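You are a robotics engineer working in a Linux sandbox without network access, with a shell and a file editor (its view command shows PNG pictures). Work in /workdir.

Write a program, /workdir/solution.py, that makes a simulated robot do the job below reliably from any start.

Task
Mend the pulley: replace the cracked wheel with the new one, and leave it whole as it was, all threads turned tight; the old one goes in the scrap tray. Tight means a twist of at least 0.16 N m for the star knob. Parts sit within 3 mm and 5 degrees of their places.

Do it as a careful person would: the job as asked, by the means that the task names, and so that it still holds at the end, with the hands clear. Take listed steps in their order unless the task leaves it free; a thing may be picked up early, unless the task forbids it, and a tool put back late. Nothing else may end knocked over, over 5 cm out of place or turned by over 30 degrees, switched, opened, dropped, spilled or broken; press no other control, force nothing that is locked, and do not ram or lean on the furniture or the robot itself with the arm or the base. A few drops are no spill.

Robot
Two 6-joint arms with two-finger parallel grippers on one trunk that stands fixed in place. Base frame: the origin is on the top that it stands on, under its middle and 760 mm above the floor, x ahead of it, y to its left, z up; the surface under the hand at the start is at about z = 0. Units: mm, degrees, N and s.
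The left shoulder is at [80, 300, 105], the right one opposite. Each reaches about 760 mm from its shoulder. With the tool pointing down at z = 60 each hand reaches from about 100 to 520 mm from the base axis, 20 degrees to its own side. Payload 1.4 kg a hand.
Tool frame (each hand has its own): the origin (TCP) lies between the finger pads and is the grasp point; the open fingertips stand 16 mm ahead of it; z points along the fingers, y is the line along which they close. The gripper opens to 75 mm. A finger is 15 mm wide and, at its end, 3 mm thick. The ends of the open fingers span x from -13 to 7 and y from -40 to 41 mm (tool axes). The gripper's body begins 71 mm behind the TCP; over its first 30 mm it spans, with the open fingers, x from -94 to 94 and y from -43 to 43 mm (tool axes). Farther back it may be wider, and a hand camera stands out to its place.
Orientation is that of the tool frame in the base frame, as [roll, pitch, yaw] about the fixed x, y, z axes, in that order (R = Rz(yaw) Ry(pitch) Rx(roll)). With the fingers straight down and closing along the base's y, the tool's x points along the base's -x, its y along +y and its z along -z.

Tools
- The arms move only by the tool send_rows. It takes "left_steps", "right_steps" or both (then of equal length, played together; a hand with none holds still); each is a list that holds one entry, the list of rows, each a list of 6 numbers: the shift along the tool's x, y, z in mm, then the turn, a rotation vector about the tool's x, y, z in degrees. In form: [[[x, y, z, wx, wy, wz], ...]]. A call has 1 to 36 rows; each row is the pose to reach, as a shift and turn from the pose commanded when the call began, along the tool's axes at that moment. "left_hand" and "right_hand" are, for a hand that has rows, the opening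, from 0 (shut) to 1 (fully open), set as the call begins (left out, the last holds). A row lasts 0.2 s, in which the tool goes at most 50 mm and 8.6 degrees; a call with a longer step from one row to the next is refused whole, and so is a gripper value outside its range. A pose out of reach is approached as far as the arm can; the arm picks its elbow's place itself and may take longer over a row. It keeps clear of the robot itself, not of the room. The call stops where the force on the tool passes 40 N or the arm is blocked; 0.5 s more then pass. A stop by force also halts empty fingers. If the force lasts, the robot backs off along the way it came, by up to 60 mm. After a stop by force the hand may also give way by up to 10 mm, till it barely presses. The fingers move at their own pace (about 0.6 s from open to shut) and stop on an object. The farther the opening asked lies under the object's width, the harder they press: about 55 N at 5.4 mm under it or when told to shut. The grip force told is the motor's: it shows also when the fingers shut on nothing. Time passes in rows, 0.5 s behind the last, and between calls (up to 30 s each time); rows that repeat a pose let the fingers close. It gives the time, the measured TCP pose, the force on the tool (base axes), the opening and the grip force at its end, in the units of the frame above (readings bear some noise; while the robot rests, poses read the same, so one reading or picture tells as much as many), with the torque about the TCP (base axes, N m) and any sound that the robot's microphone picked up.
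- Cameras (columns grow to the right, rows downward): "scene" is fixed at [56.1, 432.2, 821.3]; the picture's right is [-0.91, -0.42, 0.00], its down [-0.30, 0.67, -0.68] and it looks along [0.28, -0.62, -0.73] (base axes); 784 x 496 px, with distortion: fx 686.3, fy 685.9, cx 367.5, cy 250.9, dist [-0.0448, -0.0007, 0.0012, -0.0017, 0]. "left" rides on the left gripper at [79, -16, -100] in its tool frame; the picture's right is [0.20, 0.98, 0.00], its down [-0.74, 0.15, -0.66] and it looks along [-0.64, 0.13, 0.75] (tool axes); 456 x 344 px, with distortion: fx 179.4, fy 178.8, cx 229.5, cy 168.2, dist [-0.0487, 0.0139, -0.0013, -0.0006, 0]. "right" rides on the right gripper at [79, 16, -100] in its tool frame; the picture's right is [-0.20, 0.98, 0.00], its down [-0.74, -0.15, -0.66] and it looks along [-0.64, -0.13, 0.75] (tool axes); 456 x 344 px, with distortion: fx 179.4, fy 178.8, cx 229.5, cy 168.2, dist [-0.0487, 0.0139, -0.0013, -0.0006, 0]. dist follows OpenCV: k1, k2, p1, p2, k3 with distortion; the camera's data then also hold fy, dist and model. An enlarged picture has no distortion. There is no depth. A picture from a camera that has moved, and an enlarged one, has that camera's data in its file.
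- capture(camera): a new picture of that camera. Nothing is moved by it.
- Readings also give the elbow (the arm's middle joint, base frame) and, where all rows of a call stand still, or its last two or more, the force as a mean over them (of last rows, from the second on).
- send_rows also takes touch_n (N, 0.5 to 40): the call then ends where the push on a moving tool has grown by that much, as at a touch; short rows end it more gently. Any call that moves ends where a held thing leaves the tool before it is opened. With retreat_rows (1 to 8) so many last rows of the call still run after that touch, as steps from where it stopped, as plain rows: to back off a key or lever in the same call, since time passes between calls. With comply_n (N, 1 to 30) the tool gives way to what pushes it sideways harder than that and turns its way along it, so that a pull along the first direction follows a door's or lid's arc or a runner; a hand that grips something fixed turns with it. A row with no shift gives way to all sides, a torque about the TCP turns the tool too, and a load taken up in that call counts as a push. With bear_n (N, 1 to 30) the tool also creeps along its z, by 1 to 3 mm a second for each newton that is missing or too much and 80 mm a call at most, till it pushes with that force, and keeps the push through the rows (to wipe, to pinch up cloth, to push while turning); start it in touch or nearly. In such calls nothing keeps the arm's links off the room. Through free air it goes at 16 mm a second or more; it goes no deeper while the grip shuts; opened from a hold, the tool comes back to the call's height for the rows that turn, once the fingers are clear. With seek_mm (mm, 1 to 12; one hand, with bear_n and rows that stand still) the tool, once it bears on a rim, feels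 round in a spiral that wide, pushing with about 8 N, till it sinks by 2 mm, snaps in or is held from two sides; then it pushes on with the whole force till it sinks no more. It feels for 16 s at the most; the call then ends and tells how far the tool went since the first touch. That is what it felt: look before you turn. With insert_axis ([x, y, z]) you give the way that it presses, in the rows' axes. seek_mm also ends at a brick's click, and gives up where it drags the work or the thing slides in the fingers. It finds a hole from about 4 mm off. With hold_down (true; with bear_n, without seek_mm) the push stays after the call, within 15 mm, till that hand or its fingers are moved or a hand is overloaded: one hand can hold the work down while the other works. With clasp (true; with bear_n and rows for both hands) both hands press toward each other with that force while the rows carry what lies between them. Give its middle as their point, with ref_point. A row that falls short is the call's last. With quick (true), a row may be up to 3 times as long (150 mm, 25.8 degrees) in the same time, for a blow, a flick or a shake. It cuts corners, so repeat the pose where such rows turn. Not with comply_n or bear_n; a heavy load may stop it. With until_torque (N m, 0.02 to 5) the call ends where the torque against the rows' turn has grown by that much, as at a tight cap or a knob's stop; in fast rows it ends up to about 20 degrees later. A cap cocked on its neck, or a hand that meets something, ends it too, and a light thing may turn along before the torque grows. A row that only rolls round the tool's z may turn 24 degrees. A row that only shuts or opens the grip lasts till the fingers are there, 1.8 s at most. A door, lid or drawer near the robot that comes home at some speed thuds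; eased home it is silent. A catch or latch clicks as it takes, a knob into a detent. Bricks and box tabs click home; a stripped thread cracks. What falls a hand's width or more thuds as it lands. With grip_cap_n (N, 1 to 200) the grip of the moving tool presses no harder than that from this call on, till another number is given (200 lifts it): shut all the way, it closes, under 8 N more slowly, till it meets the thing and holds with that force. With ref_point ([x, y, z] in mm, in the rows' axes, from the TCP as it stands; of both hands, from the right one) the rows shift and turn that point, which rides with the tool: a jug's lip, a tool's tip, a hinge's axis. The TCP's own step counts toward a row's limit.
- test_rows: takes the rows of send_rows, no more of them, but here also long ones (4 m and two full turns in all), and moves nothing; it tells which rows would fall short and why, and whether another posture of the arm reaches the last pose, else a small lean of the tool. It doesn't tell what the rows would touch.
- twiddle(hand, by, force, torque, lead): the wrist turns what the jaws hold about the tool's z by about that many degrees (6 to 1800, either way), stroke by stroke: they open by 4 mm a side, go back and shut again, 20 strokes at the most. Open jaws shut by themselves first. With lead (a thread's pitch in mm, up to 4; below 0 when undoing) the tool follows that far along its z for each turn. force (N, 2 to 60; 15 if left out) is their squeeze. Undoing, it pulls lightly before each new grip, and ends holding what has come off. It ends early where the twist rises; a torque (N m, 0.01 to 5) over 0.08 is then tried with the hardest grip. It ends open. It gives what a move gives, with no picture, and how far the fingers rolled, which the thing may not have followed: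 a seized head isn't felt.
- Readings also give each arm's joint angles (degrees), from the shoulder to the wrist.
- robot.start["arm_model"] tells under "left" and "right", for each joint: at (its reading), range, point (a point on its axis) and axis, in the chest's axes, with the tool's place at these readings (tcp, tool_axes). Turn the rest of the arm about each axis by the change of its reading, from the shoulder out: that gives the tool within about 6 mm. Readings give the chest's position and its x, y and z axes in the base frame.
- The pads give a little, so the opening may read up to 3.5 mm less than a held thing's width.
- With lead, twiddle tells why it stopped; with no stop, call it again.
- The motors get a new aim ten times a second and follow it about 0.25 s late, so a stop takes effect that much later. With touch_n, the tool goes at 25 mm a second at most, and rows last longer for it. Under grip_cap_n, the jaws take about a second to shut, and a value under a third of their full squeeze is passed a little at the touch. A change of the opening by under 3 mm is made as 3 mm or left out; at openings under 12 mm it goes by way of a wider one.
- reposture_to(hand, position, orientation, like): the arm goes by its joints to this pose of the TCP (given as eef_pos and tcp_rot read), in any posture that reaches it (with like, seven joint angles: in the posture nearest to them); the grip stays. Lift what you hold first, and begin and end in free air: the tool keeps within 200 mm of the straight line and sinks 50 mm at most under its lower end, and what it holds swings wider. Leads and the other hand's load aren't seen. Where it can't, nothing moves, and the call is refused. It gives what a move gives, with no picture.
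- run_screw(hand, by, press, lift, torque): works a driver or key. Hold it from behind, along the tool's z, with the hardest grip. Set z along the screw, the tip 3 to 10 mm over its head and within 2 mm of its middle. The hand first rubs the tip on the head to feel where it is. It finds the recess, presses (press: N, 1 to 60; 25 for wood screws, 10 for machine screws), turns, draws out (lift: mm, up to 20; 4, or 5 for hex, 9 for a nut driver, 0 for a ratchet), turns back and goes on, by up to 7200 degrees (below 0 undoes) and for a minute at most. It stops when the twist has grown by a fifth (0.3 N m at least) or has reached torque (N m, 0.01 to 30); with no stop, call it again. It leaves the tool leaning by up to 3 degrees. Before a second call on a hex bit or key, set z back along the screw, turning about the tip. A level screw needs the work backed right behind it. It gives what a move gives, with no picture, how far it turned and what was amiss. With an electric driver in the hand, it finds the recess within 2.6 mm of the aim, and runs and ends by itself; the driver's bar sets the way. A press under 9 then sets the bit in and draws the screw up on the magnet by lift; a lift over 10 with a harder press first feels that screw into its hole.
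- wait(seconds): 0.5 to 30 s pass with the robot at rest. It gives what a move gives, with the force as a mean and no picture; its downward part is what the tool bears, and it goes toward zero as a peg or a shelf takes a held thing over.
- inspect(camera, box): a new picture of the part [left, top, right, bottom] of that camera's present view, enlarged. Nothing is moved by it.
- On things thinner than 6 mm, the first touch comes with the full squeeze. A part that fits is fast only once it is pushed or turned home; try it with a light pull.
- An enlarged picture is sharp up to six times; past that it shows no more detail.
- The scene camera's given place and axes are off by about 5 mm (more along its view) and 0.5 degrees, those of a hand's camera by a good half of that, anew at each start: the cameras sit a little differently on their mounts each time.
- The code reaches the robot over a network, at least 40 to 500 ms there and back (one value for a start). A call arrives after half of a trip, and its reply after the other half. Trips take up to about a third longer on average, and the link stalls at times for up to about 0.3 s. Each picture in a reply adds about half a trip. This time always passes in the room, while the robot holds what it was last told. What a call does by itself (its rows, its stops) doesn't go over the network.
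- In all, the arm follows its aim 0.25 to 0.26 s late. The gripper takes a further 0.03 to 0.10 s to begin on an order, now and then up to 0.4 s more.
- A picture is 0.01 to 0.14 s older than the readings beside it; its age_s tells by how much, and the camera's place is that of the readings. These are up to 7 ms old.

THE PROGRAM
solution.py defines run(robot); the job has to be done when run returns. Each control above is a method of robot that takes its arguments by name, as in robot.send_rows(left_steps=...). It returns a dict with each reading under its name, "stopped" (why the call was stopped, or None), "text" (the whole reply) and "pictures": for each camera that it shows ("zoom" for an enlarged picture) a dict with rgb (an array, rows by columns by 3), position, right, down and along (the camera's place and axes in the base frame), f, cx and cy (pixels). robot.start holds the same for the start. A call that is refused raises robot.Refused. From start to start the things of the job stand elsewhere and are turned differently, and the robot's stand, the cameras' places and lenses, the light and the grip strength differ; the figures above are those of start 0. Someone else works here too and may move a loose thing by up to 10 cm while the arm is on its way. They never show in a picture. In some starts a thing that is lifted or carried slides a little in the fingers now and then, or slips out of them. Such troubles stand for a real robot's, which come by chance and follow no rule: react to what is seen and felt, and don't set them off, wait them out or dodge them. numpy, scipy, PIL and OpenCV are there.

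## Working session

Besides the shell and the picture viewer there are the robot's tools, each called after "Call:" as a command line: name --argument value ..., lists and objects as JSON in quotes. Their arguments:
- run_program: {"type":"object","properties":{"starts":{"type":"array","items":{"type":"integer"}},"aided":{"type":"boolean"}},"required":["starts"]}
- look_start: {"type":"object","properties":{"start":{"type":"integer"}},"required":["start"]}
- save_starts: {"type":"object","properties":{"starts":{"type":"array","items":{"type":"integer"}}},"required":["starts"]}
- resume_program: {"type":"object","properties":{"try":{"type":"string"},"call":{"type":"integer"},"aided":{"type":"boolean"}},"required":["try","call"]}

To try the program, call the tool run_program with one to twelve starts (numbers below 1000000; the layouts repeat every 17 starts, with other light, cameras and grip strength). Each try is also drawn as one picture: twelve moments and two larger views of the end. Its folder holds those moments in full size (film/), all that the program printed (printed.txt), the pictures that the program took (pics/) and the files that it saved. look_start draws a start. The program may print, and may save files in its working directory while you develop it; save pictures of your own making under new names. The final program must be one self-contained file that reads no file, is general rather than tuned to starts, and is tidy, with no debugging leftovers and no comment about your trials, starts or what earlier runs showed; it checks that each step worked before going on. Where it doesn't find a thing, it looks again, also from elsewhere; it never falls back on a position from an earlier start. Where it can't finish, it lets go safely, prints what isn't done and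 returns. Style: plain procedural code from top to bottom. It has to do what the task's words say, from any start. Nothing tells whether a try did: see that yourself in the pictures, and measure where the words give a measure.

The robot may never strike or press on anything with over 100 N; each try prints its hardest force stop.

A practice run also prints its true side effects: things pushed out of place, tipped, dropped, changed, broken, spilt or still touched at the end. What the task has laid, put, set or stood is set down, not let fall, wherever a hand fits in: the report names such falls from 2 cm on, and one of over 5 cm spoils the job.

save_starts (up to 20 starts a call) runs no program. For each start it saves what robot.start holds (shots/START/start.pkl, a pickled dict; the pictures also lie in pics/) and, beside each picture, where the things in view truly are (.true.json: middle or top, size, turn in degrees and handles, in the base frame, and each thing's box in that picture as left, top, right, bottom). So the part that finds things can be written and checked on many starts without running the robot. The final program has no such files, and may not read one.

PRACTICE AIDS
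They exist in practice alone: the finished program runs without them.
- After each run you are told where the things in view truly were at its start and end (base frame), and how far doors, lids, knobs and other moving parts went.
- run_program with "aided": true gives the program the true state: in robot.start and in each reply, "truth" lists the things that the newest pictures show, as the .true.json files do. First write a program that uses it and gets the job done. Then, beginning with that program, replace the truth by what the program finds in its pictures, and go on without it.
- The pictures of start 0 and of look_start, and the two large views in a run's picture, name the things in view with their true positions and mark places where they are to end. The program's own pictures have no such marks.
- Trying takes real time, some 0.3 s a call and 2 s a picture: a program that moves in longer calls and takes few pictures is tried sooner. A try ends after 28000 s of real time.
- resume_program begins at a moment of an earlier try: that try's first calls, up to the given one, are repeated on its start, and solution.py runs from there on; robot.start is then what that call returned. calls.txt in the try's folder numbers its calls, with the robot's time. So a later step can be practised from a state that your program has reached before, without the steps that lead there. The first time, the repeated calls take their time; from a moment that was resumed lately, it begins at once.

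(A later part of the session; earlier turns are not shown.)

Call:
run_program --starts '[122,124,125,126,127,128,129,131]'

```text
start 122: the program ran to its end; ended at 1250 s after 621 calls; force stops 0; side effects: none; picture: runs/020_start122/film.png
truly, at the start (base frame, mm): pulley block middle [306.0, 21.0, 48.0], turned -76.0 degrees; new wheel middle [353.0, 231.0, 26.0], turned -91.0 degrees; pulley cover middle [287.0, 16.0, 76.0], turned -76.0 degrees; star knob middle [287.0, 16.0, 95.0], turned -76.0 degrees; cracked wheel middle [287.0, 16.0, 38.0], turned -76.0 degrees; scrap tray top [272.0, -201.0, 4.0], turned -87.0 degrees; table box left latch middle [237.0, -377.0, 119.0], turned to 148.0 degrees (shut 0.0, open 150.0); left pulley parts tray middle [278.0, 232.0, 8.0], turned -91.0 degrees; scrap tray middle [272.0, -201.0, 17.0], turned -87.0 degrees; tee shirt middle [436.0, 510.0, 22.0], its own corners (two of the hem, then the upper outer ends) [[691.0, 396.0, 3.0], [690.0, 559.0, 9.0], [346.0, 605.0, 35.0], [335.0, 403.0, 46.0]], the middle of its top edge [215.0, 514.0, 8.0], 34% lying open; table box carry handle middle [487.0, -540.0, 18.0], turned to -0.0 degrees (shut 0.0, open 92.0); box lid middle [500.0, -540.0, 7.0], turned -92.0 degrees; storage box middle [240.0, -550.0, 80.0], turned -89.0 degrees; cable pulley leaflet middle [583.0, 41.0, 133.0], turned -80.0 degrees; shorts middle [439.0, 709.0, 10.0], its own corners (two of the hem, then the upper outer ends) [[177.0, 806.0, 2.0], [227.0, 575.0, 2.0], [692.0, 638.0, 14.0], [637.0, 836.0, 2.0]], the middle of its top edge [672.0, 720.0, 6.0], 49% lying open
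truly, at the end (base frame, mm): pulley block middle [305.0, 20.0, 48.0], turned -75.0 degrees; new wheel middle [286.0, 16.0, 38.0], turned -129.0 degrees; pulley cover middle [286.0, 16.0, 76.0], turned -75.0 degrees; star knob middle [286.0, 15.0, 95.0], turned 28.0 degrees; cracked wheel middle [272.0, -201.0, 26.0], turned -111.0 degrees; scrap tray top [272.0, -201.0, 4.0], turned -87.0 degrees; table box left latch middle [237.0, -377.0, 119.0], turned to 148.0 degrees (shut 0.0, open 150.0); left pulley parts tray middle [278.0, 232.0, 8.0], turned -91.0 degrees; scrap tray middle [272.0, -201.0, 17.0], turned -87.0 degrees; storage box middle [240.0, -550.0, 80.0], turned -89.0 degrees; tee shirt middle [436.0, 510.0, 22.0], its own corners (two of the hem, then the upper outer ends) [[691.0, 396.0, 3.0], [690.0, 559.0, 9.0], [346.0, 605.0, 35.0], [335.0, 403.0, 46.0]], the middle of its top edge [215.0, 514.0, 8.0], 34% lying open; green t-shirt middle [13.0, -530.0, 30.0], its own corners (two of the hem, then the upper outer ends) [[-64.0, -509.0, 2.0], [2.0, -559.0, 5.0], [1.0, -616.0, 1.0], [-42.0, -441.0, 1.0]], the middle of its top edge [112.0, -555.0, 9.0], 18% lying open; table box carry handle middle [487.0, -540.0, 18.0], turned to -0.0 degrees (shut 0.0, open 92.0); box lid middle [500.0, -540.0, 7.0], turned -92.0 degrees; table box right latch middle [243.0, -723.0, 119.0], turned to 148.0 degrees (shut 0.0, open 150.0); cable pulley leaflet middle [583.0, 41.0, 133.0], turned -80.0 degrees
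truly, parts that move: table box left latch turns from 0 (shut) to 150 (open) degrees: 148 at the start, 148 to 148 on the way, 148 at the end; table box carry handle turns from 0 (shut) to 92 (open) degrees: -0 at the start, -0 to -0 on the way, -0 at the end; table box right latch turns from 0 (shut) to 150 (open) degrees: 148 at the start, 148 to 148 on the way, 148 at the end
Trying again: the knob slipped out of the fingers.
Trying again: the new wheel slipped out of the fingers.
Trying again: the knob slipped out of the fingers.
The pulley is mended.
wall 2042 t 1249.6 calls 621

start 124: the program ran to its end; ended at 1783 s after 756 calls; force stops 0; side effects: none; picture: runs/020_start124/film.png
truly, at the start (base frame, mm): pulley block middle [275.0, 15.0, 48.0], turned -123.0 degrees; new wheel middle [445.0, 265.0, 26.0], turned -84.0 degrees; pulley cover middle [258.0, 25.0, 76.0], turned -123.0 degrees; star knob middle [258.0, 25.0, 95.0], turned -123.0 degrees; cracked wheel middle [258.0, 25.0, 38.0], turned -123.0 degrees; scrap tray top [404.0, -215.0, 4.0], turned -96.0 degrees; table box left latch middle [337.0, -377.0, 119.0], turned to 148.0 degrees (shut 0.0, open 150.0); left pulley parts tray middle [370.0, 258.0, 8.0], turned -84.0 degrees; scrap tray middle [404.0, -215.0, 17.0], turned -96.0 degrees; storage box middle [340.0, -550.0, 80.0], turned -89.0 degrees; tee shirt middle [536.0, 510.0, 22.0], its own corners (two of the hem, then the upper outer ends) [[791.0, 396.0, 3.0], [790.0, 559.0, 9.0], [446.0, 605.0, 35.0], [435.0, 403.0, 46.0]], the middle of its top edge [315.0, 514.0, 8.0], 34% lying open; table box carry handle middle [587.0, -540.0, 18.0], turned to -0.0 degrees (shut 0.0, open 92.0); box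 lid middle [600.0, -540.0, 7.0], turned -92.0 degrees; cable pulley leaflet middle [688.0, 9.0, 133.0], turned -104.0 degrees
truly, at the end (base frame, mm): pulley block middle [274.0, 17.0, 48.0], turned -119.0 degrees; new wheel middle [257.0, 27.0, 38.0], turned -133.0 degrees; pulley cover middle [256.0, 26.0, 76.0], turned -119.0 degrees; star knob middle [257.0, 27.0, 95.0], turned 138.0 degrees; cracked wheel middle [402.0, -216.0, 26.0], turned -137.0 degrees; scrap tray top [404.0, -215.0, 4.0], turned -96.0 degrees; table box left latch middle [337.0, -377.0, 119.0], turned to 148.0 degrees (shut 0.0, open 150.0); left pulley parts tray middle [364.0, 257.0, 8.0], turned -84.0 degrees; scrap tray middle [404.0, -215.0, 17.0], turned -96.0 degrees; storage box middle [340.0, -550.0, 80.0], turned -89.0 degrees; green t-shirt middle [113.0, -530.0, 30.0], its own corners (two of the hem, then the upper outer ends) [[36.0, -509.0, 2.0], [102.0, -559.0, 5.0], [101.0, -616.0, 1.0], [58.0, -441.0, 1.0]], the middle of its top edge [212.0, -555.0, 9.0], 18% lying open; tee shirt middle [536.0, 510.0, 22.0], its own corners (two of the hem, then the upper outer ends) [[791.0, 396.0, 3.0], [790.0, 559.0, 9.0], [446.0, 605.0, 35.0], [435.0, 403.0, 46.0]], the middle of its top edge [315.0, 514.0, 8.0], 34% lying open; table box right latch middle [343.0, -723.0, 119.0], turned to 148.0 degrees (shut 0.0, open 150.0); table box carry handle middle [587.0, -540.0, 18.0], turned to -0.0 degrees (shut 0.0, open 92.0); box lid middle [600.0, -540.0, 7.0], turned -92.0 degrees
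truly, parts that move: table box left latch turns from 0 (shut) to 150 (open) degrees: 148 at the start, 148 to 148 on the way, 148 at the end; table box carry handle turns from 0 (shut) to 92 (open) degrees: -0 at the start, -0 to -0 on the way, -0 at the end; table box right latch turns from 0 (shut) to 150 (open) degrees: 148 at the start, 148 to 148 on the way, 148 at the end
Trying again: the knob slipped out of the fingers.
Trying again: the cover slipped out of the fingers.
Trying again: the old wheel slipped out of the fingers.
Trying again: the new wheel slipped out of the fingers.
Trying again: the spacer slipped out of the fingers.
Trying again: the cover slipped out of the fingers.
The pulley is mended.
wall 2600 t 1783.1 calls 756

start 125: the program ran to its end; ended at 998 s after 331 calls; force stops 0; side effects: none; picture: runs/020_start125/film.png
truly, at the start (base frame, mm): pulley block middle [247.0, -2.0, 48.0], turned -118.0 degrees; new wheel middle [396.0, 235.0, 26.0], turned -84.0 degrees; pulley cover middle [230.0, 7.0, 76.0], turned -118.0 degrees; star knob middle [230.0, 7.0, 95.0], turned -118.0 degrees; cracked wheel middle [230.0, 7.0, 38.0], turned -118.0 degrees; scrap tray top [319.0, -229.0, 4.0], turned -98.0 degrees; table box left latch middle [287.0, -377.0, 119.0], turned to 148.0 degrees (shut 0.0, open 150.0); left pulley parts tray middle [321.0, 227.0, 8.0], turned -84.0 degrees; scrap tray middle [319.0, -229.0, 17.0], turned -98.0 degrees; tee shirt middle [486.0, 510.0, 22.0], its own corners (two of the hem, then the upper outer ends) [[741.0, 396.0, 3.0], [740.0, 559.0, 9.0], [396.0, 605.0, 35.0], [385.0, 403.0, 46.0]], the middle of its top edge [265.0, 514.0, 8.0], 34% lying open; storage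 box middle [290.0, -550.0, 80.0], turned -89.0 degrees; table box carry handle middle [537.0, -540.0, 18.0], turned to -0.0 degrees (shut 0.0, open 92.0); box lid middle [550.0, -540.0, 7.0], turned -92.0 degrees; cable pulley leaflet middle [665.0, -14.0, 133.0], turned -85.0 degrees; green t-shirt middle [63.0, -530.0, 30.0], its own corners (two of the hem, then the upper outer ends) [[-14.0, -509.0, 2.0], [52.0, -559.0, 5.0], [51.0, -616.0, 1.0], [8.0, -441.0, 1.0]], the middle of its top edge [162.0, -555.0, 9.0], 18% lying open; shorts middle [489.0, 709.0, 10.0], its own corners (two of the hem, then the upper outer ends) [[227.0, 806.0, 2.0], [277.0, 575.0, 2.0], [742.0, 638.0, 14.0], [687.0, 836.0, 2.0]], the middle of its top edge [722.0, 720.0, 6.0], 49% lying open
truly, at the end (base frame, mm): pulley block middle [247.0, -2.0, 48.0], turned -118.0 degrees; new wheel middle [396.0, 235.0, 26.0], turned -84.0 degrees; pulley cover middle [229.0, 8.0, 76.0], turned -118.0 degrees; star knob middle [37.0, 59.0, 14.0], turned 179.0 degrees; cracked wheel middle [230.0, 7.0, 38.0], turned -118.0 degrees; scrap tray top [319.0, -229.0, 4.0], turned -98.0 degrees; table box left latch middle [287.0, -377.0, 119.0], turned to 148.0 degrees (shut 0.0, open 150.0); left pulley parts tray middle [321.0, 228.0, 8.0], turned -84.0 degrees; scrap tray middle [319.0, -229.0, 17.0], turned -98.0 degrees; storage box middle [290.0, -550.0, 80.0], turned -89.0 degrees; green t-shirt middle [63.0, -530.0, 30.0], its own corners (two of the hem, then the upper outer ends) [[-14.0, -509.0, 2.0], [52.0, -559.0, 5.0], [51.0, -616.0, 1.0], [8.0, -441.0, 1.0]], the middle of its top edge [162.0, -555.0, 9.0], 18% lying open; tee shirt middle [486.0, 510.0, 22.0], its own corners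 (two of the hem, then the upper outer ends) [[741.0, 396.0, 3.0], [740.0, 559.0, 9.0], [396.0, 605.0, 35.0], [385.0, 403.0, 46.0]], the middle of its top edge [265.0, 514.0, 8.0], 34% lying open; table box carry handle middle [537.0, -540.0, 18.0], turned to -0.0 degrees (shut 0.0, open 92.0); box lid middle [550.0, -540.0, 7.0], turned -92.0 degrees
truly, parts that move: table box left latch turns from 0 (shut) to 150 (open) degrees: 148 at the start, 148 to 148 on the way, 148 at the end; table box carry handle turns from 0 (shut) to 92 (open) degrees: -0 at the start, -0 to -0 on the way, -0 at the end; table box right latch turns from 0 (shut) to 150 (open) degrees: 148 at the start, 148 to 148 on the way, 148 at the end
Trying again: the knob slipped out of the fingers.
Trying again: the knob is not under the fingers.
Trying again: the knob is not under the fingers.
Trying again: the knob is not under the fingers.
Trying again: the knob does not come up.
Trying again: the knob is not under the fingers.
Trying again: the knob is not under the fingers.
Trying again: the knob does not come up.
Trying again: the knob is not under the fingers.
Trying again: the knob is not under the fingers.
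Trying again: the knob is not under the fingers.
Trying again: the knob does not come up.
Trying again: the knob is not under the fingers.
Trying again: the knob is not under the fingers.
Stopped: too many attempts have failed. Not done: take the knob off; take the cover off; take the spacer off; put the old wheel in the scrap tray; fit the new wheel; fit the spacer; fit the cover; set the knob on; turn the knob tight; check the scrap tray.
wall 1635 t 998.2 calls 331

start 126: the program ran to its end; ended at 1614 s after 723 calls; force stops 0; side effects: none; picture: runs/020_start126/film.png
truly, at the start (base frame, mm): pulley block middle [176.0, 0.0, 48.0], turned -88.0 degrees; new wheel middle [369.0, 202.0, 26.0], turned -89.0 degrees; pulley cover middle [157.0, -1.0, 76.0], turned -88.0 degrees; star knob middle [157.0, -1.0, 95.0], turned -88.0 degrees; cracked wheel middle [157.0, -1.0, 38.0], turned -88.0 degrees; scrap tray top [273.0, -182.0, 4.0], turned -93.0 degrees; table box left latch middle [237.0, -377.0, 119.0], turned to 148.0 degrees (shut 0.0, open 150.0); left pulley parts tray middle [294.0, 201.0, 8.0], turned -89.0 degrees; scrap tray middle [273.0, -182.0, 17.0], turned -93.0 degrees; tee shirt middle [436.0, 510.0, 22.0], its own corners (two of the hem, then the upper outer ends) [[691.0, 396.0, 3.0], [690.0, 559.0, 9.0], [346.0, 605.0, 35.0], [335.0, 403.0, 46.0]], the middle of its top edge [215.0, 514.0, 8.0], 34% lying open; table box carry handle middle [487.0, -540.0, 18.0], turned to -0.0 degrees (shut 0.0, open 92.0); box lid middle [500.0, -540.0, 7.0], turned -92.0 degrees; storage box middle [240.0, -550.0, 80.0], turned -89.0 degrees; cable pulley leaflet middle [606.0, 9.0, 133.0], turned -98.0 degrees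; shorts middle [439.0, 709.0, 10.0], its own corners (two of the hem, then the upper outer ends) [[177.0, 806.0, 2.0], [227.0, 575.0, 2.0], [692.0, 638.0, 14.0], [637.0, 836.0, 2.0]], the middle of its top edge [672.0, 720.0, 6.0], 49% lying open
truly, at the end (base frame, mm): pulley block middle [177.0, 0.0, 48.0], turned -88.0 degrees; new wheel middle [157.0, 0.0, 38.0], turned -145.0 degrees; pulley cover middle [157.0, -1.0, 76.0], turned -87.0 degrees; star knob middle [157.0, 0.0, 95.0], turned -57.0 degrees; cracked wheel middle [272.0, -182.0, 26.0], turned -108.0 degrees; scrap tray top [273.0, -182.0, 4.0], turned -93.0 degrees; table box left latch middle [237.0, -377.0, 119.0], turned to 148.0 degrees (shut 0.0, open 150.0); left pulley parts tray middle [294.0, 201.0, 8.0], turned -89.0 degrees; scrap tray middle [273.0, -182.0, 17.0], turned -93.0 degrees; storage box middle [240.0, -550.0, 80.0], turned -89.0 degrees; tee shirt middle [436.0, 510.0, 22.0], its own corners (two of the hem, then the upper outer ends) [[691.0, 396.0, 3.0], [690.0, 559.0, 9.0], [346.0, 605.0, 35.0], [335.0, 403.0, 46.0]], the middle of its top edge [215.0, 514.0, 8.0], 34% lying open; table box carry handle middle [487.0, -540.0, 18.0], turned to -0.0 degrees (shut 0.0, open 92.0); box lid middle [500.0, -540.0, 7.0], turned -92.0 degrees
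truly, parts that move: table box left latch turns from 0 (shut) to 150 (open) degrees: 148 at the start, 148 to 148 on the way, 148 at the end; table box carry handle turns from 0 (shut) to 92 (open) degrees: -0 at the start, -0 to -0 on the way, -0 at the end; table box right latch turns from 0 (shut) to 150 (open) degrees: 148 at the start, 148 to 148 on the way, 148 at the end
Trying again: the cover slipped out of the fingers.
Trying again: the spacer slipped out of the fingers.
Trying again: the old wheel slipped out of the fingers.
Trying again: the new wheel slipped out of the fingers.
Trying again: the spacer slipped out of the fingers.
Trying again: the cover slipped out of the fingers.
Trying again: the left hand did not get to its place.
The pulley is mended.
wall 2486 t 1614.1 calls 723

start 127: the program ran to its end; ended at 1448 s after 758 calls; force stops 0; side effects: none; picture: runs/020_start127/film.png
truly, at the start (base frame, mm): pulley block middle [358.0, -8.0, 48.0], turned -97.0 degrees; new wheel middle [353.0, 222.0, 26.0], turned -90.0 degrees; pulley cover middle [339.0, -6.0, 76.0], turned -97.0 degrees; star knob middle [339.0, -6.0, 95.0], turned -97.0 degrees; cracked wheel middle [339.0, -6.0, 38.0], turned -97.0 degrees; scrap tray top [314.0, -236.0, 4.0], turned -92.0 degrees; scrap tray middle [314.0, -236.0, 17.0], turned -92.0 degrees; table box left latch middle [237.0, -377.0, 119.0], turned to 148.0 degrees (shut 0.0, open 150.0); left pulley parts tray middle [278.0, 222.0, 8.0], turned -90.0 degrees; tee shirt middle [436.0, 510.0, 22.0], its own corners (two of the hem, then the upper outer ends) [[691.0, 396.0, 3.0], [690.0, 559.0, 9.0], [346.0, 605.0, 35.0], [335.0, 403.0, 46.0]], the middle of its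 top edge [215.0, 514.0, 8.0], 34% lying open; table box carry handle middle [487.0, -540.0, 18.0], turned to -0.0 degrees (shut 0.0, open 92.0); box lid middle [500.0, -540.0, 7.0], turned -92.0 degrees; storage box middle [240.0, -550.0, 80.0], turned -89.0 degrees; cable pulley leaflet middle [576.0, 0.0, 133.0], turned -85.0 degrees; shorts middle [439.0, 709.0, 10.0], its own corners (two of the hem, then the upper outer ends) [[177.0, 806.0, 2.0], [227.0, 575.0, 2.0], [692.0, 638.0, 14.0], [637.0, 836.0, 2.0]], the middle of its top edge [672.0, 720.0, 6.0], 49% lying open
truly, at the end (base frame, mm): pulley block middle [357.0, -8.0, 48.0], turned -97.0 degrees; new wheel middle [338.0, -5.0, 38.0], turned -118.0 degrees; pulley cover middle [338.0, -5.0, 76.0], turned -97.0 degrees; star knob middle [338.0, -6.0, 95.0], turned 82.0 degrees; cracked wheel middle [313.0, -243.0, 26.0], turned -105.0 degrees; scrap tray top [314.0, -236.0, 4.0], turned -92.0 degrees; table box left latch middle [237.0, -377.0, 119.0], turned to 148.0 degrees (shut 0.0, open 150.0); scrap tray middle [314.0, -236.0, 17.0], turned -92.0 degrees; left pulley parts tray middle [278.0, 222.0, 8.0], turned -90.0 degrees; storage box middle [240.0, -550.0, 80.0], turned -89.0 degrees; tee shirt middle [436.0, 510.0, 22.0], its own corners (two of the hem, then the upper outer ends) [[691.0, 396.0, 3.0], [690.0, 559.0, 9.0], [346.0, 605.0, 35.0], [335.0, 403.0, 46.0]], the middle of its top edge [215.0, 514.0, 8.0], 34% lying open; table box carry handle middle [487.0, -540.0, 18.0], turned to -0.0 degrees (shut 0.0, open 92.0); green t-shirt middle [13.0, -530.0, 30.0], its own corners (two of the hem, then the upper outer ends) [[-64.0, -509.0, 2.0], [2.0, -559.0, 5.0], [1.0, -616.0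, 1.0], [-42.0, -441.0, 1.0]], the middle of its top edge [112.0, -555.0, 9.0], 18% lying open; box lid middle [500.0, -540.0, 7.0], turned -92.0 degrees; cable pulley leaflet middle [576.0, 0.0, 133.0], turned -85.0 degrees
truly, parts that move: table box left latch turns from 0 (shut) to 150 (open) degrees: 148 at the start, 148 to 148 on the way, 148 at the end; table box carry handle turns from 0 (shut) to 92 (open) degrees: -0 at the start, -0 to -0 on the way, -0 at the end; table box right latch turns from 0 (shut) to 150 (open) degrees: 148 at the start, 148 to 148 on the way, 148 at the end
Trying again: the knob slipped out of the fingers.
Trying again: the old wheel slipped out of the fingers.
Trying again: the new wheel slipped out of the fingers.
Trying again: the spacer slipped out of the fingers.
Trying again: the cover slipped out of the fingers.
Trying again: the knob slipped out of the fingers.
The pulley is mended.
wall 2273 t 1448.4 calls 758

start 128: the program ran to its end; ended at 1697 s after 809 calls; force stops 0; side effects: none; picture: runs/020_start128/film.png
truly, at the start (base frame, mm): pulley block middle [253.0, 37.0, 48.0], turned -89.0 degrees; new wheel middle [458.0, 283.0, 26.0], turned -87.0 degrees; pulley cover middle [233.0, 36.0, 76.0], turned -89.0 degrees; star knob middle [233.0, 36.0, 95.0], turned -89.0 degrees; cracked wheel middle [233.0, 36.0, 38.0], turned -89.0 degrees; scrap tray top [352.0, -231.0, 4.0], turned -68.0 degrees; table box left latch middle [337.0, -377.0, 119.0], turned to 148.0 degrees (shut 0.0, open 150.0); left pulley parts tray middle [383.0, 279.0, 8.0], turned -87.0 degrees; scrap tray middle [352.0, -231.0, 17.0], turned -68.0 degrees; storage box middle [340.0, -550.0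, 80.0], turned -89.0 degrees; tee shirt middle [536.0, 510.0, 22.0], its own corners (two of the hem, then the upper outer ends) [[791.0, 396.0, 3.0], [790.0, 559.0, 9.0], [446.0, 605.0, 35.0], [435.0, 403.0, 46.0]], the middle of its top edge [315.0, 514.0, 8.0], 34% lying open; table box carry handle middle [587.0, -540.0, 18.0], turned to -0.0 degrees (shut 0.0, open 92.0); box lid middle [600.0, -540.0, 7.0], turned -92.0 degrees; green t-shirt middle [113.0, -530.0, 30.0], its own corners (two of the hem, then the upper outer ends) [[36.0, -509.0, 2.0], [102.0, -559.0, 5.0], [101.0, -616.0, 1.0], [58.0, -441.0, 1.0]], the middle of its top edge [212.0, -555.0, 9.0], 18% lying open; cable pulley leaflet middle [709.0, -3.0, 133.0], turned -86.0 degrees; table box right latch middle [343.0, -723.0, 119.0], turned to 148.0 degrees (shut 0.0, open 150.0)
truly, at the end (base frame, mm): pulley block middle [252.0, 37.0, 48.0], turned -89.0 degrees; new wheel middle [233.0, 37.0, 38.0], turned -146.0 degrees; pulley cover middle [232.0, 37.0, 76.0], turned 90.0 degrees; star knob middle [233.0, 37.0, 95.0], turned -100.0 degrees; cracked wheel middle [349.0, -236.0, 26.0], turned -168.0 degrees; scrap tray top [352.0, -231.0, 4.0], turned -68.0 degrees; table box left latch middle [337.0, -377.0, 119.0], turned to 148.0 degrees (shut 0.0, open 150.0); scrap tray middle [352.0, -231.0, 17.0], turned -68.0 degrees; left pulley parts tray middle [381.0, 278.0, 8.0], turned -88.0 degrees; storage box middle [340.0, -550.0, 80.0], turned -89.0 degrees; green t-shirt middle [113.0, -530.0, 30.0], its own corners (two of the hem, then the upper outer ends) [[36.0, -509.0, 2.0], [102.0, -559.0, 5.0], [101.0, -616.0, 1.0], [58.0, -441.0, 1.0]], the middle of its top edge [212.0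, -555.0, 9.0], 18% lying open; tee shirt middle [536.0, 510.0, 22.0], its own corners (two of the hem, then the upper outer ends) [[791.0, 396.0, 3.0], [790.0, 559.0, 9.0], [446.0, 605.0, 35.0], [435.0, 403.0, 46.0]], the middle of its top edge [315.0, 514.0, 8.0], 34% lying open; table box right latch middle [343.0, -723.0, 119.0], turned to 148.0 degrees (shut 0.0, open 150.0); table box carry handle middle [587.0, -540.0, 18.0], turned to -0.0 degrees (shut 0.0, open 92.0)
truly, parts that move: table box left latch turns from 0 (shut) to 150 (open) degrees: 148 at the start, 148 to 148 on the way, 148 at the end; table box carry handle turns from 0 (shut) to 92 (open) degrees: -0 at the start, -0 to -0 on the way, -0 at the end; table box right latch turns from 0 (shut) to 150 (open) degrees: 148 at the start, 148 to 148 on the way, 148 at the end
Trying again: the cover slipped out of the fingers.
Trying again: the spacer slipped out of the fingers.
Trying again: the old wheel slipped out of the fingers.
Trying again: the new wheel slipped out of the fingers.
Trying again: the spacer slipped out of the fingers.
Trying again: the spacer is not upright yet.
Trying again: the cover slipped out of the fingers.
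Trying again: the knob slipped out of the fingers.
The pulley is mended.
wall 2654 t 1697.1 calls 809

start 129: the program ran to its end; ended at 1875 s after 807 calls; force stops 0; side effects: none; picture: runs/020_start129/film.png
truly, at the start (base frame, mm): pulley block middle [392.0, -35.0, 48.0], turned -92.0 degrees; new wheel middle [390.0, 214.0, 26.0], turned -83.0 degrees; pulley cover middle [373.0, -34.0, 76.0], turned -92.0 degrees; star knob middle [373.0, -34.0, 95.0], turned -92.0 degrees; cracked wheel middle [373.0, -34.0, 38.0], turned -92.0 degrees; scrap tray top [342.0, -250.0, 4.0], turned -92.0 degrees; scrap tray middle [342.0, -250.0, 17.0], turned -92.0 degrees; table box left latch middle [287.0, -427.0, 119.0], turned to 148.0 degrees (shut 0.0, open 150.0); left pulley parts tray middle [316.0, 205.0, 8.0], turned -83.0 degrees; tee shirt middle [486.0, 460.0, 22.0], its own corners (two of the hem, then the upper outer ends) [[741.0, 346.0, 3.0], [740.0, 509.0, 9.0], [396.0, 555.0, 35.0], [385.0, 353.0, 46.0]], the middle of its top edge [265.0, 464.0, 8.0], 34% lying open; storage box middle [290.0, -600.0, 80.0], turned -89.0 degrees; table box carry handle middle [537.0, -590.0, 18.0], turned to -0.0 degrees (shut 0.0, open 92.0); box lid middle [550.0, -590.0, 7.0], turned -92.0 degrees; cable pulley leaflet middle [655.0, 14.0, 133.0], turned -84.0 degrees; shorts middle [489.0, 659.0, 10.0], its own corners (two of the hem, then the upper outer ends) [[227.0, 756.0, 2.0], [277.0, 525.0, 2.0], [742.0, 588.0, 14.0], [687.0, 786.0, 2.0]], the middle of its top edge [722.0, 670.0, 6.0], 49% lying open
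truly, at the end (base frame, mm): pulley block middle [388.0, -32.0, 48.0], turned -92.0 degrees; new wheel middle [368.0, -31.0, 38.0], turned -117.0 degrees; brass spacer middle [368.0, -31.0, 66.0], turned 82.0 degrees; pulley cover middle [368.0, -32.0, 76.0], turned -93.0 degrees; star knob middle [368.0, -32.0, 95.0], turned -71.0 degrees; cracked wheel middle [338.0, -250.0, 26.0], turned -96.0 degrees; scrap tray top [342.0, -250.0, 4.0], turned -92.0 degrees; table box left latch middle [287.0, -427.0, 119.0], turned to 148.0 degrees (shut 0.0, open 150.0); scrap tray middle [342.0, -250.0, 17.0], turned -92.0 degrees; left pulley parts tray middle [316.0, 205.0, 8.0], turned -83.0 degrees; storage box middle [290.0, -600.0, 80.0], turned -89.0 degrees; tee shirt middle [486.0, 460.0, 22.0], its own corners (two of the hem, then the upper outer ends) [[741.0, 346.0, 3.0], [740.0, 509.0, 9.0], [396.0, 555.0, 35.0], [385.0, 353.0, 46.0]], the middle of its top edge [265.0, 464.0, 8.0], 34% lying open; green t-shirt middle [63.0, -580.0, 30.0], its own corners (two of the hem, then the upper outer ends) [[-14.0, -559.0, 2.0], [52.0, -609.0, 5.0], [51.0, -666.0, 1.0], [8.0, -491.0, 1.0]], the middle of its top edge [162.0, -605.0, 9.0], 18% lying open; table box carry handle middle [537.0, -590.0, 18.0], turned to -0.0 degrees (shut 0.0, open 92.0); box lid middle [550.0, -590.0, 7.0], turned -92.0 degrees
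truly, parts that move: table box left latch turns from 0 (shut) to 150 (open) degrees: 148 at the start, 148 to 148 on the way, 148 at the end; table box carry handle turns from 0 (shut) to 92 (open) degrees: -0 at the start, -0 to -0 on the way, -0 at the end
Trying again: the knob slipped out of the fingers.
Trying again: the cover slipped out of the fingers.
Trying again: the spacer slipped out of the fingers.
Trying again: the old wheel slipped out of the fingers.
Trying again: the new wheel slipped out of the fingers.
Trying again: the spacer slipped out of the fingers.
Trying again: the cover slipped out of the fingers.
Trying again: the knob slipped out of the fingers.
The pulley is mended.
wall 2901 t 1874.9 calls 807

start 131: the program ran to its end; ended at 1535 s after 743 calls; force stops 0; side effects: none; picture: runs/020_start131/film.png
truly, at the start (base frame, mm): pulley block middle [395.0, -21.0, 48.0], turned -84.0 degrees; new wheel middle [394.0, 223.0, 26.0], turned -93.0 degrees; pulley cover middle [376.0, -23.0, 76.0], turned -84.0 degrees; star knob middle [376.0, -23.0, 95.0], turned -84.0 degrees; cracked wheel middle [376.0, -23.0, 38.0], turned -84.0 degrees; scrap tray top [328.0, -224.0, 4.0], turned -89.0 degrees; scrap tray middle [328.0, -224.0, 17.0], turned -89.0 degrees; left pulley parts tray middle [319.0, 227.0, 8.0], turned -93.0 degrees; table box left latch middle [287.0, -427.0, 119.0], turned to 148.0 degrees (shut 0.0, open 150.0); tee shirt middle [486.0, 460.0, 22.0], its own corners (two of the hem, then the upper outer ends) [[741.0, 346.0, 3.0], [740.0, 509.0, 9.0], [396.0, 555.0, 35.0], [385.0, 353.0, 46.0]], the middle of its top edge [265.0, 464.0, 8.0], 34% lying open; storage box middle [290.0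, -600.0, 80.0], turned -89.0 degrees; table box carry handle middle [537.0, -590.0, 18.0], turned to -0.0 degrees (shut 0.0, open 92.0); box lid middle [550.0, -590.0, 7.0], turned -92.0 degrees; cable pulley leaflet middle [610.0, -5.0, 133.0], turned -87.0 degrees; shorts middle [489.0, 659.0, 10.0], its own corners (two of the hem, then the upper outer ends) [[227.0, 756.0, 2.0], [277.0, 525.0, 2.0], [742.0, 588.0, 14.0], [687.0, 786.0, 2.0]], the middle of its top edge [722.0, 670.0, 6.0], 49% lying open
truly, at the end (base frame, mm): pulley block middle [394.0, -20.0, 48.0], turned -82.0 degrees; new wheel middle [375.0, -22.0, 38.0], turned -126.0 degrees; brass spacer middle [375.0, -22.0, 66.0], turned 88.0 degrees; pulley cover middle [376.0, -23.0, 76.0], turned 98.0 degrees; star knob middle [375.0, -23.0, 95.0], turned 163.0 degrees; cracked wheel middle [329.0, -223.0, 26.0], turned -136.0 degrees; scrap tray top [328.0, -224.0, 4.0], turned -89.0 degrees; table box left latch middle [287.0, -427.0, 119.0], turned to 148.0 degrees (shut 0.0, open 150.0); left pulley parts tray middle [320.0, 227.0, 8.0], turned -93.0 degrees; scrap tray middle [328.0, -224.0, 17.0], turned -89.0 degrees; storage box middle [290.0, -600.0, 80.0], turned -89.0 degrees; tee shirt middle [486.0, 460.0, 22.0], its own corners (two of the hem, then the upper outer ends) [[741.0, 346.0, 3.0], [740.0, 509.0, 9.0], [396.0, 555.0, 35.0], [385.0, 353.0, 46.0]], the middle of its top edge [265.0, 464.0, 8.0], 34% lying open; green t-shirt middle [63.0, -580.0, 30.0], its own corners (two of the hem, then the upper outer ends) [[-14.0, -559.0, 2.0], [52.0, -609.0, 5.0], [51.0, -666.0, 1.0], [8.0, -491.0, 1.0]], the middle of its top edge [162.0, -605.0, 9.0], 18% lying open; table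 box carry handle middle [537.0, -590.0, 18.0], turned to -0.0 degrees (shut 0.0, open 92.0); box lid middle [550.0, -590.0, 7.0], turned -92.0 degrees
truly, parts that move: table box left latch turns from 0 (shut) to 150 (open) degrees: 148 at the start, 148 to 148 on the way, 148 at the end; table box carry handle turns from 0 (shut) to 92 (open) degrees: -0 at the start, -0 to -0 on the way, -0 at the end
Trying again: the knob slipped out of the fingers.
Trying again: the cover slipped out of the fingers.
Trying again: the spacer slipped out of the fingers.
Trying again: the old wheel slipped out of the fingers.
Trying again: the spacer slipped out of the fingers.
Trying again: the cover slipped out of the fingers.
The pulley is mended.
wall 2466 t 1535.3 calls 743
```

```bash
cd /workdir; grep -n -A400 DROP runs/020_start125/trace.txt | grep -v 'best_of\|fit #' | cut -c1-210 | sed -n '1,125p'; grep -h -o "hardest press.*N'\|[a-z ]*leant on.*N'" runs/020_*/trace.txt | sort | uniq -c | head
```

```text
269: 151  432.6    DROP knob [ 243.1 64.7 114.1 -129.5 0.5]
270- 154  440.8    . l [241.1 63.4 138.5 -13.4 20. 0.2] e [-1.8 0.8 -1. 0.2 -0.1 0.2] F -0.3 0.1 0.6 Tz -0.01 g 0.0
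271- 154  440.8   MISHAP the knob slipped out of the fingers
272- 154  440.8  find knob
273- 154  440.8   travel left [188.3 133.9 170. -52.3 20. -0. ] 75
274- 155  443.7    . l [189.2 133.3 169.7 -51.6 20.3 0.3] e [ 0.9 -0.7 -0.3 -0.1 -0.4 0.8] F 0.1 -1.0 0.6 Tz 0.05 g 74.8
276- 157  443.7   travel left [237.2 70.6 170. -52.3 20. -0. ] 75
277- 158  449.4    . l [233.5 73.4 169.4 -51.8 19.4 0.2] e [-3.7 2.9 -0.6 0.6 0.2 0.6] F -0.8 0.8 -1.7 Tz -0.01 g 74.8
279- 159  449.4   travel left [259.8 300. 170. 0. 20. 0. ] 75
280- 160  456.2    . l [262.7 299.2 169.6 0.4 20.2 0.2] e [ 2.9 -0.9 -0.5 0.1 -0.2 0.4] F 1.1 -0.2 2.1 Tz 0.06 g 74.8
281- 160  456.2   travel right [202.7 -17.6 170. 63.2 20. 0. ] 75
282- 161  461.1    . r [206.6 -18.9 171. 62.7 19.7 -0.3] e [ 3.8 -1.2 1.1 -0.4 -0.2 -0.6] F -1.5 -2.1 -1.8 Tz -0.04 g 75.0
283- 162  461.1   travel right [217.8 12.3 170. 63.2 20. 0. ] 75
284- 163  463.7    . r [219.4 14.2 170.7 63.1 20.3 -0.4] e [ 1.6 1.9 0.6 0.1 -0.4 -0.2] F -1.4 -1.6 -1.6 Tz 0.02 g 75.0
286- 164  463.7   travel right [ 259.8 -300. 170. 0. 20. 0. ] 75
287- 165  470.1    . r [ 258.1 -301.1 169.7 -0.4 20.2 -0.5] e [-1.7 -1.1 -0.3 -0.4 -0.2 -0.5] F 0.8 -0.4 -0.7 Tz -0.02 g 75.0
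288- 165  470.1   travel left [139. 84.5 170. -69.8 20. 0. ] 75
289- 166  474.5    . l [136.3 85.8 169.1 -69.3 19.6 0.1] e [-2.6 1.5 -0.9 0.5 0. 0.6] F -0.4 1.6 -0.9 Tz 0.04 g 74.8
291- 168  474.5    travel left [ 28.4 106.8 170. -35.7 20. 0. ] 75
292- 169  480.5     . l [ 27.3 104.7 171.4 -36.1 19.5 -0.2] e [-1.2 -2.1 1.4 0.1 0.5 -0.5] F 0.6 0.9 -1.4 Tz -0.02 g 74.8
294- 170  480.5    travel left [ 87.5 131.1 170. -80.7 20. 0. ] 75
295- 171  486.7     . l [ 91. 132.5 170.8 -80.3 19.6 0.4] e [ 3.5 1.2 0.9 0.4 -0.3 0.5] F -1.4 0.0 0.3 Tz 0.05 g 74.8
297- 172  486.7   => examine left knob [44.8 71.9 31. 0. 0. ] [ 38. 55.5 30.3 -29.9 -0.6 0.7]
298- 172  486.7  take left knob
299- 172  486.7   => grasp left knob (61.65, [ 39.2 57.9 22.4 -119.4 39.3 -0.8])
300- 172  486.7   => grasp right knob (121.29, [ 40.3 56.4 22.4 -164.1 39.9 -1.2])
301- 172  486.7   reach_for left knob [ 39.2 57.9 22.4 -119.4 39.3 -0.8]
302- 172  486.7    travel left [ 39.2 57.9 22.4 -119.4 39.3 -0.8] 65
303- 173  503.9     . l [ 38.9 57.7 67.7 -118.5 39. -1. ] e [-0.3 -0.2 -0.6 0.3 0. 0.7] F -0.5 0.2 1.3 Tz 0.05 g 65.0
305- 174  503.9    close_in left [ 36. 58.5 23.2 -119.4 39.3 -0.8]
306- 175  507.0     . l [ 37.6 58.6 45.4 -119. 38.9 -1.1] e [ 0.7 0.3 -0.1 0.5 0.1 0.7] F 0.4 -1.2 0.6 Tz 0.02 g 65.0
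307- 176  508.9     . l [ 34.9 58.7 34.5 -119.6 39.1 -0.9] e [-0.9 0.4 0.1 0.5 0. 0.2] F 0.8 -0.4 1.1 Tz 0.02 g 65.0
308- 177  508.9     !! ["left hand out of reach, approached as far as the arm can: row 2 (row 2: the arm would meet the robot's body; short by 5.0 mm and 0.0 degrees)"]
309- 177  510.1     . l [ 34.9 58.7 34.5 -119.7 39.1 -0.9] e [0. 0. 0. 0. 0. 0.] F -0.4 0.3 0.4 Tz -0.02 g 65.0
310- 178  511.6     . l [ 35.2 57.4 35.8 -119.7 39.3 -0.7] e [ 0.3 -1.3 -1.6 -0.2 -0. 0.1] F 0.1 0.6 -1.5 Tz -0.01 g 65.0
311- 178  511.6    => close_in 12.69
312- 178  511.6   MISHAP the knob is not under the fingers
313- 178  511.6  find knob
314- 178  511.6   travel left [ 85.3 145.3 170. -80.6 20. -0. ] 75
315- 179  516.2    . l [ 83.5 144.6 170.3 -81.4 21.1 -0.3] e [-1.9 -0.6 0.4 -1.1 0.2 -0.9] F 0.4 -0.5 0.4 Tz 0.01 g 75.0
317- 181  516.2    travel left [ 37.5 101. 170. -35.6 20. 0. ] 75
318- 182  522.7     . l [ 37.7 102.5 169.5 -36. 20. -0.9] e [ 0.3 1.5 -0.3 -0.7 0.5 -0.6] F 0.8 1.1 -0.9 Tz -0.04 g 75.0
320- 183  522.7   => examine left knob [39.7 85.6 31. 0. 0. ] [ 37. 55. 30.4 -150. 0.4 -0.5]
321- 183  522.7  take left knob
322- 183  522.7   => grasp left knob (69.81, [ 38.6 56.8 22.5 -134.4 40.3 -0.8])
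323- 183  522.7   => grasp right knob (121.96, [ 39.2 55.7 22.5 -164.6 40.5 -0.5])
324- 183  522.7   reach_for left knob [ 38.6 56.8 22.5 -134.4 40.3 -0.8]
325- 183  522.7    travel left [ 38.6 56.8 22.5 -134.4 40.3 -0.8] 65
326- 184  541.4     . l [ 41.9 55.2 68.6 -134.5 40.4 -0.1] e [ 3.3 -1.6 0.6 -0.4 -0.3 0.4] F -0.8 0.9 -0.4 Tz 0.04 g 64.0
328- 185  541.4    close_in left [ 37.5 58.4 23. -134.4 40.3 -0.8]
329- 186  541.4     !! ["left hand out of reach, approached as far as the arm can: row 4 (row 4: the arm would meet the robot's body; short by 3.0 mm and 0.0 degrees)"]
330- 186  543.8     . l [ 38.9 58.6 56. -134.8 40.2 -0.4] e [0. 0. 0. 0. 0. 0.] F 1.9 0.7 0.7 Tz 0.02 g 64.0
331- 187  545.3     . l [ 39.8 57.6 56.8 -134.9 40.4 -0.1] e [ 1. -1. -2.1 -0.3 -0. 0.1] F -0.8 -0.4 -1.3 Tz -0.01 g 64.0
332- 187  545.3    => close_in 33.82
333- 187  545.3   MISHAP the knob is not under the fingers
334- 187  545.3  find knob
335- 187  545.3   travel left [ 85.3 145.5 170. -80.6 20. -0. ] 75
336- 188  549.9    . l [ 83.1 144.9 171.5 -80.8 20.6 -0.7] e [-2.3 -0.5 1.6 -0.7 0.5 -0.4] F -0.9 -0.3 -0.2 Tz -0.02 g 75.0
338- 190  549.9    travel left [ 37.6 100.9 170. -35.6 20. 0. ] 75
339- 191  556.5     . l [ 37.2 101.6 169. -35.8 19.8 -0.8] e [-0.3 0.7 -0.9 -0.5 0.6 -0.5] F 0.5 0.8 -1.6 Tz -0.03 g 75.0
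341- 192  556.5   => examine left knob [39.7 85.3 31. 0. 0. ] [ 36.9 55.2 30.5 -149.9 0.4 -0.6]
342- 192  556.5  take left knob
343- 192  556.5   => grasp left knob (76.64, [ 37.3 57.6 22.6 -104.4 39.9 -0.9])
344- 192  556.5   => grasp right knob (122.17, [ 39.1 55.9 22.5 -164.6 40.5 -0.6])
345- 192  556.5   reach_for left knob [ 37.3 57.6 22.6 -104.4 39.9 -0.9]
346- 192  556.5    travel left [ 37.3 57.6 22.6 -104.4 39.9 -0.9] 65
347- 193  574.3     . l [ 38.4 60. 67.7 -103.3 39.9 -1.2] e [ 1.1 2.4 -0.5 -0. 0.2 0.9] F 0.3 -1.3 1.5 Tz 0.03 g 64.0
349- 194  574.3    close_in left [ 36. 58.6 24.1 -104.4 39.9 -0.9]
350- 195  574.3     !! ["left hand out of reach, approached as far as the arm can: row 4 (row 4: the arm would meet the robot's body; short by 4.0 mm and 0.0 degrees)"]
351- 195  576.8     . l [ 38.1 59.3 54.6 -103.8 39.9 -1.3] e [0. 0. 0. 0. 0. 0.] F -0.9 -0.3 1.7 Tz 0.04 g 64.0
352- 196  578.3     . l [ 38.1 58. 56.2 -103.9 40.2 -1.2] e [ 0.1 -1.3 -1.4 -0.3 -0. -0. ] F -0.3 1.2 -1.2 Tz 0.03 g 64.0
353- 196  578.3    => close_in 32.20
354- 196  578.3   MISHAP the knob is not under the fingers
355- 196  578.3  find knob
356- 196  578.3   travel left [ 85.4 145.1 170. -80.6 20. 0. ] 75
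357- 197  582.7    . l [ 84.8 142.2 171.9 -81.6 21.1 -0.3] e [-0.6 -2.8 2. -1.1 0.1 -1.1] F 0.3 -1.0 0.3 Tz -0.04 g 75.0
359- 199  582.7    travel left [ 37.6 100.8 170. -35.6 20. 0. ] 75
360- 200  589.2     . l [ 35.7 103.3 169.1 -36.6 20.1 -0.5] e [-1.8 2.6 -0.9 -0.4 0.2 -1.1] F 0.3 0.3 -2.6 Tz -0.02 g 75.0
362- 201  589.2   => examine left knob [38.9 85.1 31. 0. 0. ] [ 36.9 55.2 30.6 150.1 0.6 0.1]
363- 201  589.2  take left knob
364- 201  589.2   => grasp left knob (78.55, [ 39.6 58.1 21.5 45.6 -40.3 0.8])
365- 201  589.2   => grasp right knob (121.66, [ 39.1 55.9 22.7 -164.6 40.5 -0.5])
366- 201  589.2   reach_for left knob [ 39.6 58.1 21.5 45.6 -40.3 0.8]
367- 201  589.2    travel left [ 39.6 58.1 21.5 45.6 -40.3 0.8] 65
368- 202  606.9     . l [ 40.3 59.7 67. 44.3 -39.8 0.5] e [ 0.8 1.5 -0.1 0.2 -0.6 -1. ] F -0.6 0.5 1.2 Tz -0.01 g 65.2
370- 203  606.9    close_in left [ 39.4 59.5 19.9 45.6 -40.3 0.8]
371- 204  610.0     . l [ 40.1 59.3 43.5 45.1 -40.2 0.7] e [ 0.5 -0.4 -0. 0. -0.5 -1.1] F 1.0 -0.8 -0.1 Tz 0.0 g 65.2
372- 205  611.9     . l [ 39.2 59.2 32.6 45.4 -40.5 0.4] e [-0. -0.7 0.8 -0.3 -0.5 -0.9] F 0.4 -0.2 2.2 Tz -0.01 g 65.2
373- 206  613.5     . l [ 39.6 59.6 25.6 45.7 -40.4 0.7] e [ 0.2 -0.6 0.2 -0.1 -0.4 -0.8] F 0.5 -0.3 1.5 Tz 0.0 g 65.2
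374- 207  615.0     . l [ 40.2 59.2 22.7 45.9 -40.4 0.8] e [ 0.9 -1.1 0.1 -0. -0.4 -0.7] F 0.6 0.1 0.9 Tz 0.0 g 65.2
375- 208  616.5     . l [ 39.5 59.6 21.9 45.9 -40.4 0.9] e [ 0.7 -1. 1.7 0. -0.3 -0.7] F -0.7 7.8 20.1 Tz 0.87 g 64.8
376- 209  618.0     . l [ 39.2 59.2 22.5 45.6 -40.5 0.7] e [ 0.5 -1.5 -0.6 -0.2 -0.4 -0.9] F 0.8 0.0 -0.3 Tz 0.01 g 65.2
377- 209  618.0    => close_in 2.62
378- 210  620.3   . l [ 40. 59.5 22.4 45.8 -40.5 0.7] e [ 0.8 0.3 -0.1 -0.2 -0.4 -0.7] F -0.1 0.1 0.5 Tz -0.05 g 41.2
379- 210  620.3   draw_up left 12
380- 211  621.7    . l [ 39.6 58.7 24.5 45.3 -40.7 0.1] e [ 0.4 -0.5 -0. -0.6 -0.6 -0.8] F 0.5 -0.3 -1.3 Tz 0.0 g 41.2
381- 212  623.4    . l [ 40.1 59.1 25.8 45.6 -40.6 0.4] e [ 1. -0.1 -0.7 -0.4 -0.5 -0.6] F 0.8 -0.3 -1.5 Tz 0.01 g 41.2
382- 213  624.9    . l [ 40.1 59.1 26. 45.6 -40.6 0.4] e [ 1. -0.1 -2.5 -0.4 -0.5 -0.6] F 0.8 -0.7 -1.6 Tz -0.03 g 41.2
383- 214  626.4    . l [ 40.1 59.1 26. 45.6 -40.6 0.4] e [ 1.1 -0.1 -4.5 -0.4 -0.5 -0.6] F 0.0 -1.2 -0.4 Tz 0.05 g 41.2
384- 215  626.4    !! ["left hand out of reach, approached as far as the arm can: row 2 (row 2: the arm would meet the robot's body; short by 4.0 mm and 0.0 degrees)"]
385- 216  629.5    . l [ 40.2 59. 26.1 45.6 -40.6 0.4] e [ 0.1 -0. 0. 0. 0. 0. ] F -0.6 0.0 -1.6 Tz 0.04 g 41.2
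386- 217  631.0    . l [ 38.3 60.8 23.2 46.8 -40.4 1.8] e [-0.9 1.5 0.6 0.5 0.2 -0.3] F 1.9 0.1 0.7 Tz -0.01 g 41.2
387- 217  631.0   => draw_up False
388- 217  631.0   release left knob {} [ 36.5 56.9 29.1 150. -0.4 0.2]
389- 218  632.7    . l [ 33.7 65.6 25.2 49.1 -40.8 4.8] e [-5.3 6.3 2.4 1.7 2.2 0.1] F -4.0 10.0 17.7 Tz 1.23 g 64.0
390- 218  632.7    travel left [ 39. 59.3 22.7 46.7 -40.7 1.2]
391- 219  634.8     . l [ 37.1 60. 68.1 46.8 -41.4 1.5] e [-1.9 0.8 2.2 -0.3 0.7 -0.1] F 0.1 0.5 -1.6 Tz 0.0 g 65.2
392- 219  634.8  MISHAP the knob does not come up
393- 219  634.8  find knob
394- 219  634.8   travel left [ 85.3 145.7 170. -80.6 20. -0. ] 75
395- 220  641.1    . l [ 86.6 143.6 169.7 -80.1 19.9 -0.9] e [ 1.4 -2.1 -0.3 -0.1 0.8 0.2] F 0.7 0.3 0.4 Tz 0.01 g 75.0
397- 222  641.1    travel left [ 37.6 101.9 170. -35.6 20. 0. ] 75
398- 223  647.1     . l [ 36.3 103.5 168.3 -35.9 19.5 -0.6] e [-1.2 1.6 -1.6 -0.2 0.7 -0.6] F 1.5 1.0 -1.0 Tz 0.0 g 75.0
400- 224  647.1   => examine left knob [38.5 85.6 31. 0. 0. ] [ 36.8 56. 30.3 -29.5 -0.7 -0. ]
401- 224  647.1  take left knob
402- 224  647.1   => grasp left knob (83.09, [ 38.7 57.4 22.4 -149. 40.3 -0.8])
403- 224  647.1   => grasp right knob (121.74, [ 39. 56.8 22.4 -164.1 40.5 -0.6])
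404- 224  647.1   reach_for left knob [ 38.7 57.4 22.4 -149. 40.3 -0.8]
405- 224  647.1    travel left [ 38.7 57.4 22.4 -149. 40.3 -0.8] 65
406- 225  665.2     . l [ 42.3 56.6 68. -148.5 40.1 -1.1] e [ 3.6 -0.9 0.1 0.3 -0. 0.4] F -0.8 1.1 -2.0 Tz -0.03 g 65.0
408- 226  665.2    close_in left [ 38.1 59.3 22.7 -149. 40.3 -0.8]
409- 227  665.2     !! ["left hand out of reach, approached as far as the arm can: row 3 (row 3: the arm would meet the robot's body; short by 6.0 mm and 0.0 degrees)"]
410- 227  667.4     . l [ 40.5 59. 61.7 -148.6 40.1 -1.3] e [0. 0. 0. 0. 0. 0.] F 0.8 0.8 1.2 Tz 0.01 g 65.0
411- 228  668.9     . l [ 40.7 58.2 62.7 -148.8 40.1 -1. ] e [ 0.3 -0.8 -2. -0.2 -0. -0. ] F 0.4 0.2 -1.6 Tz -0.01 g 65.0
412- 228  668.9    => close_in 39.88
```

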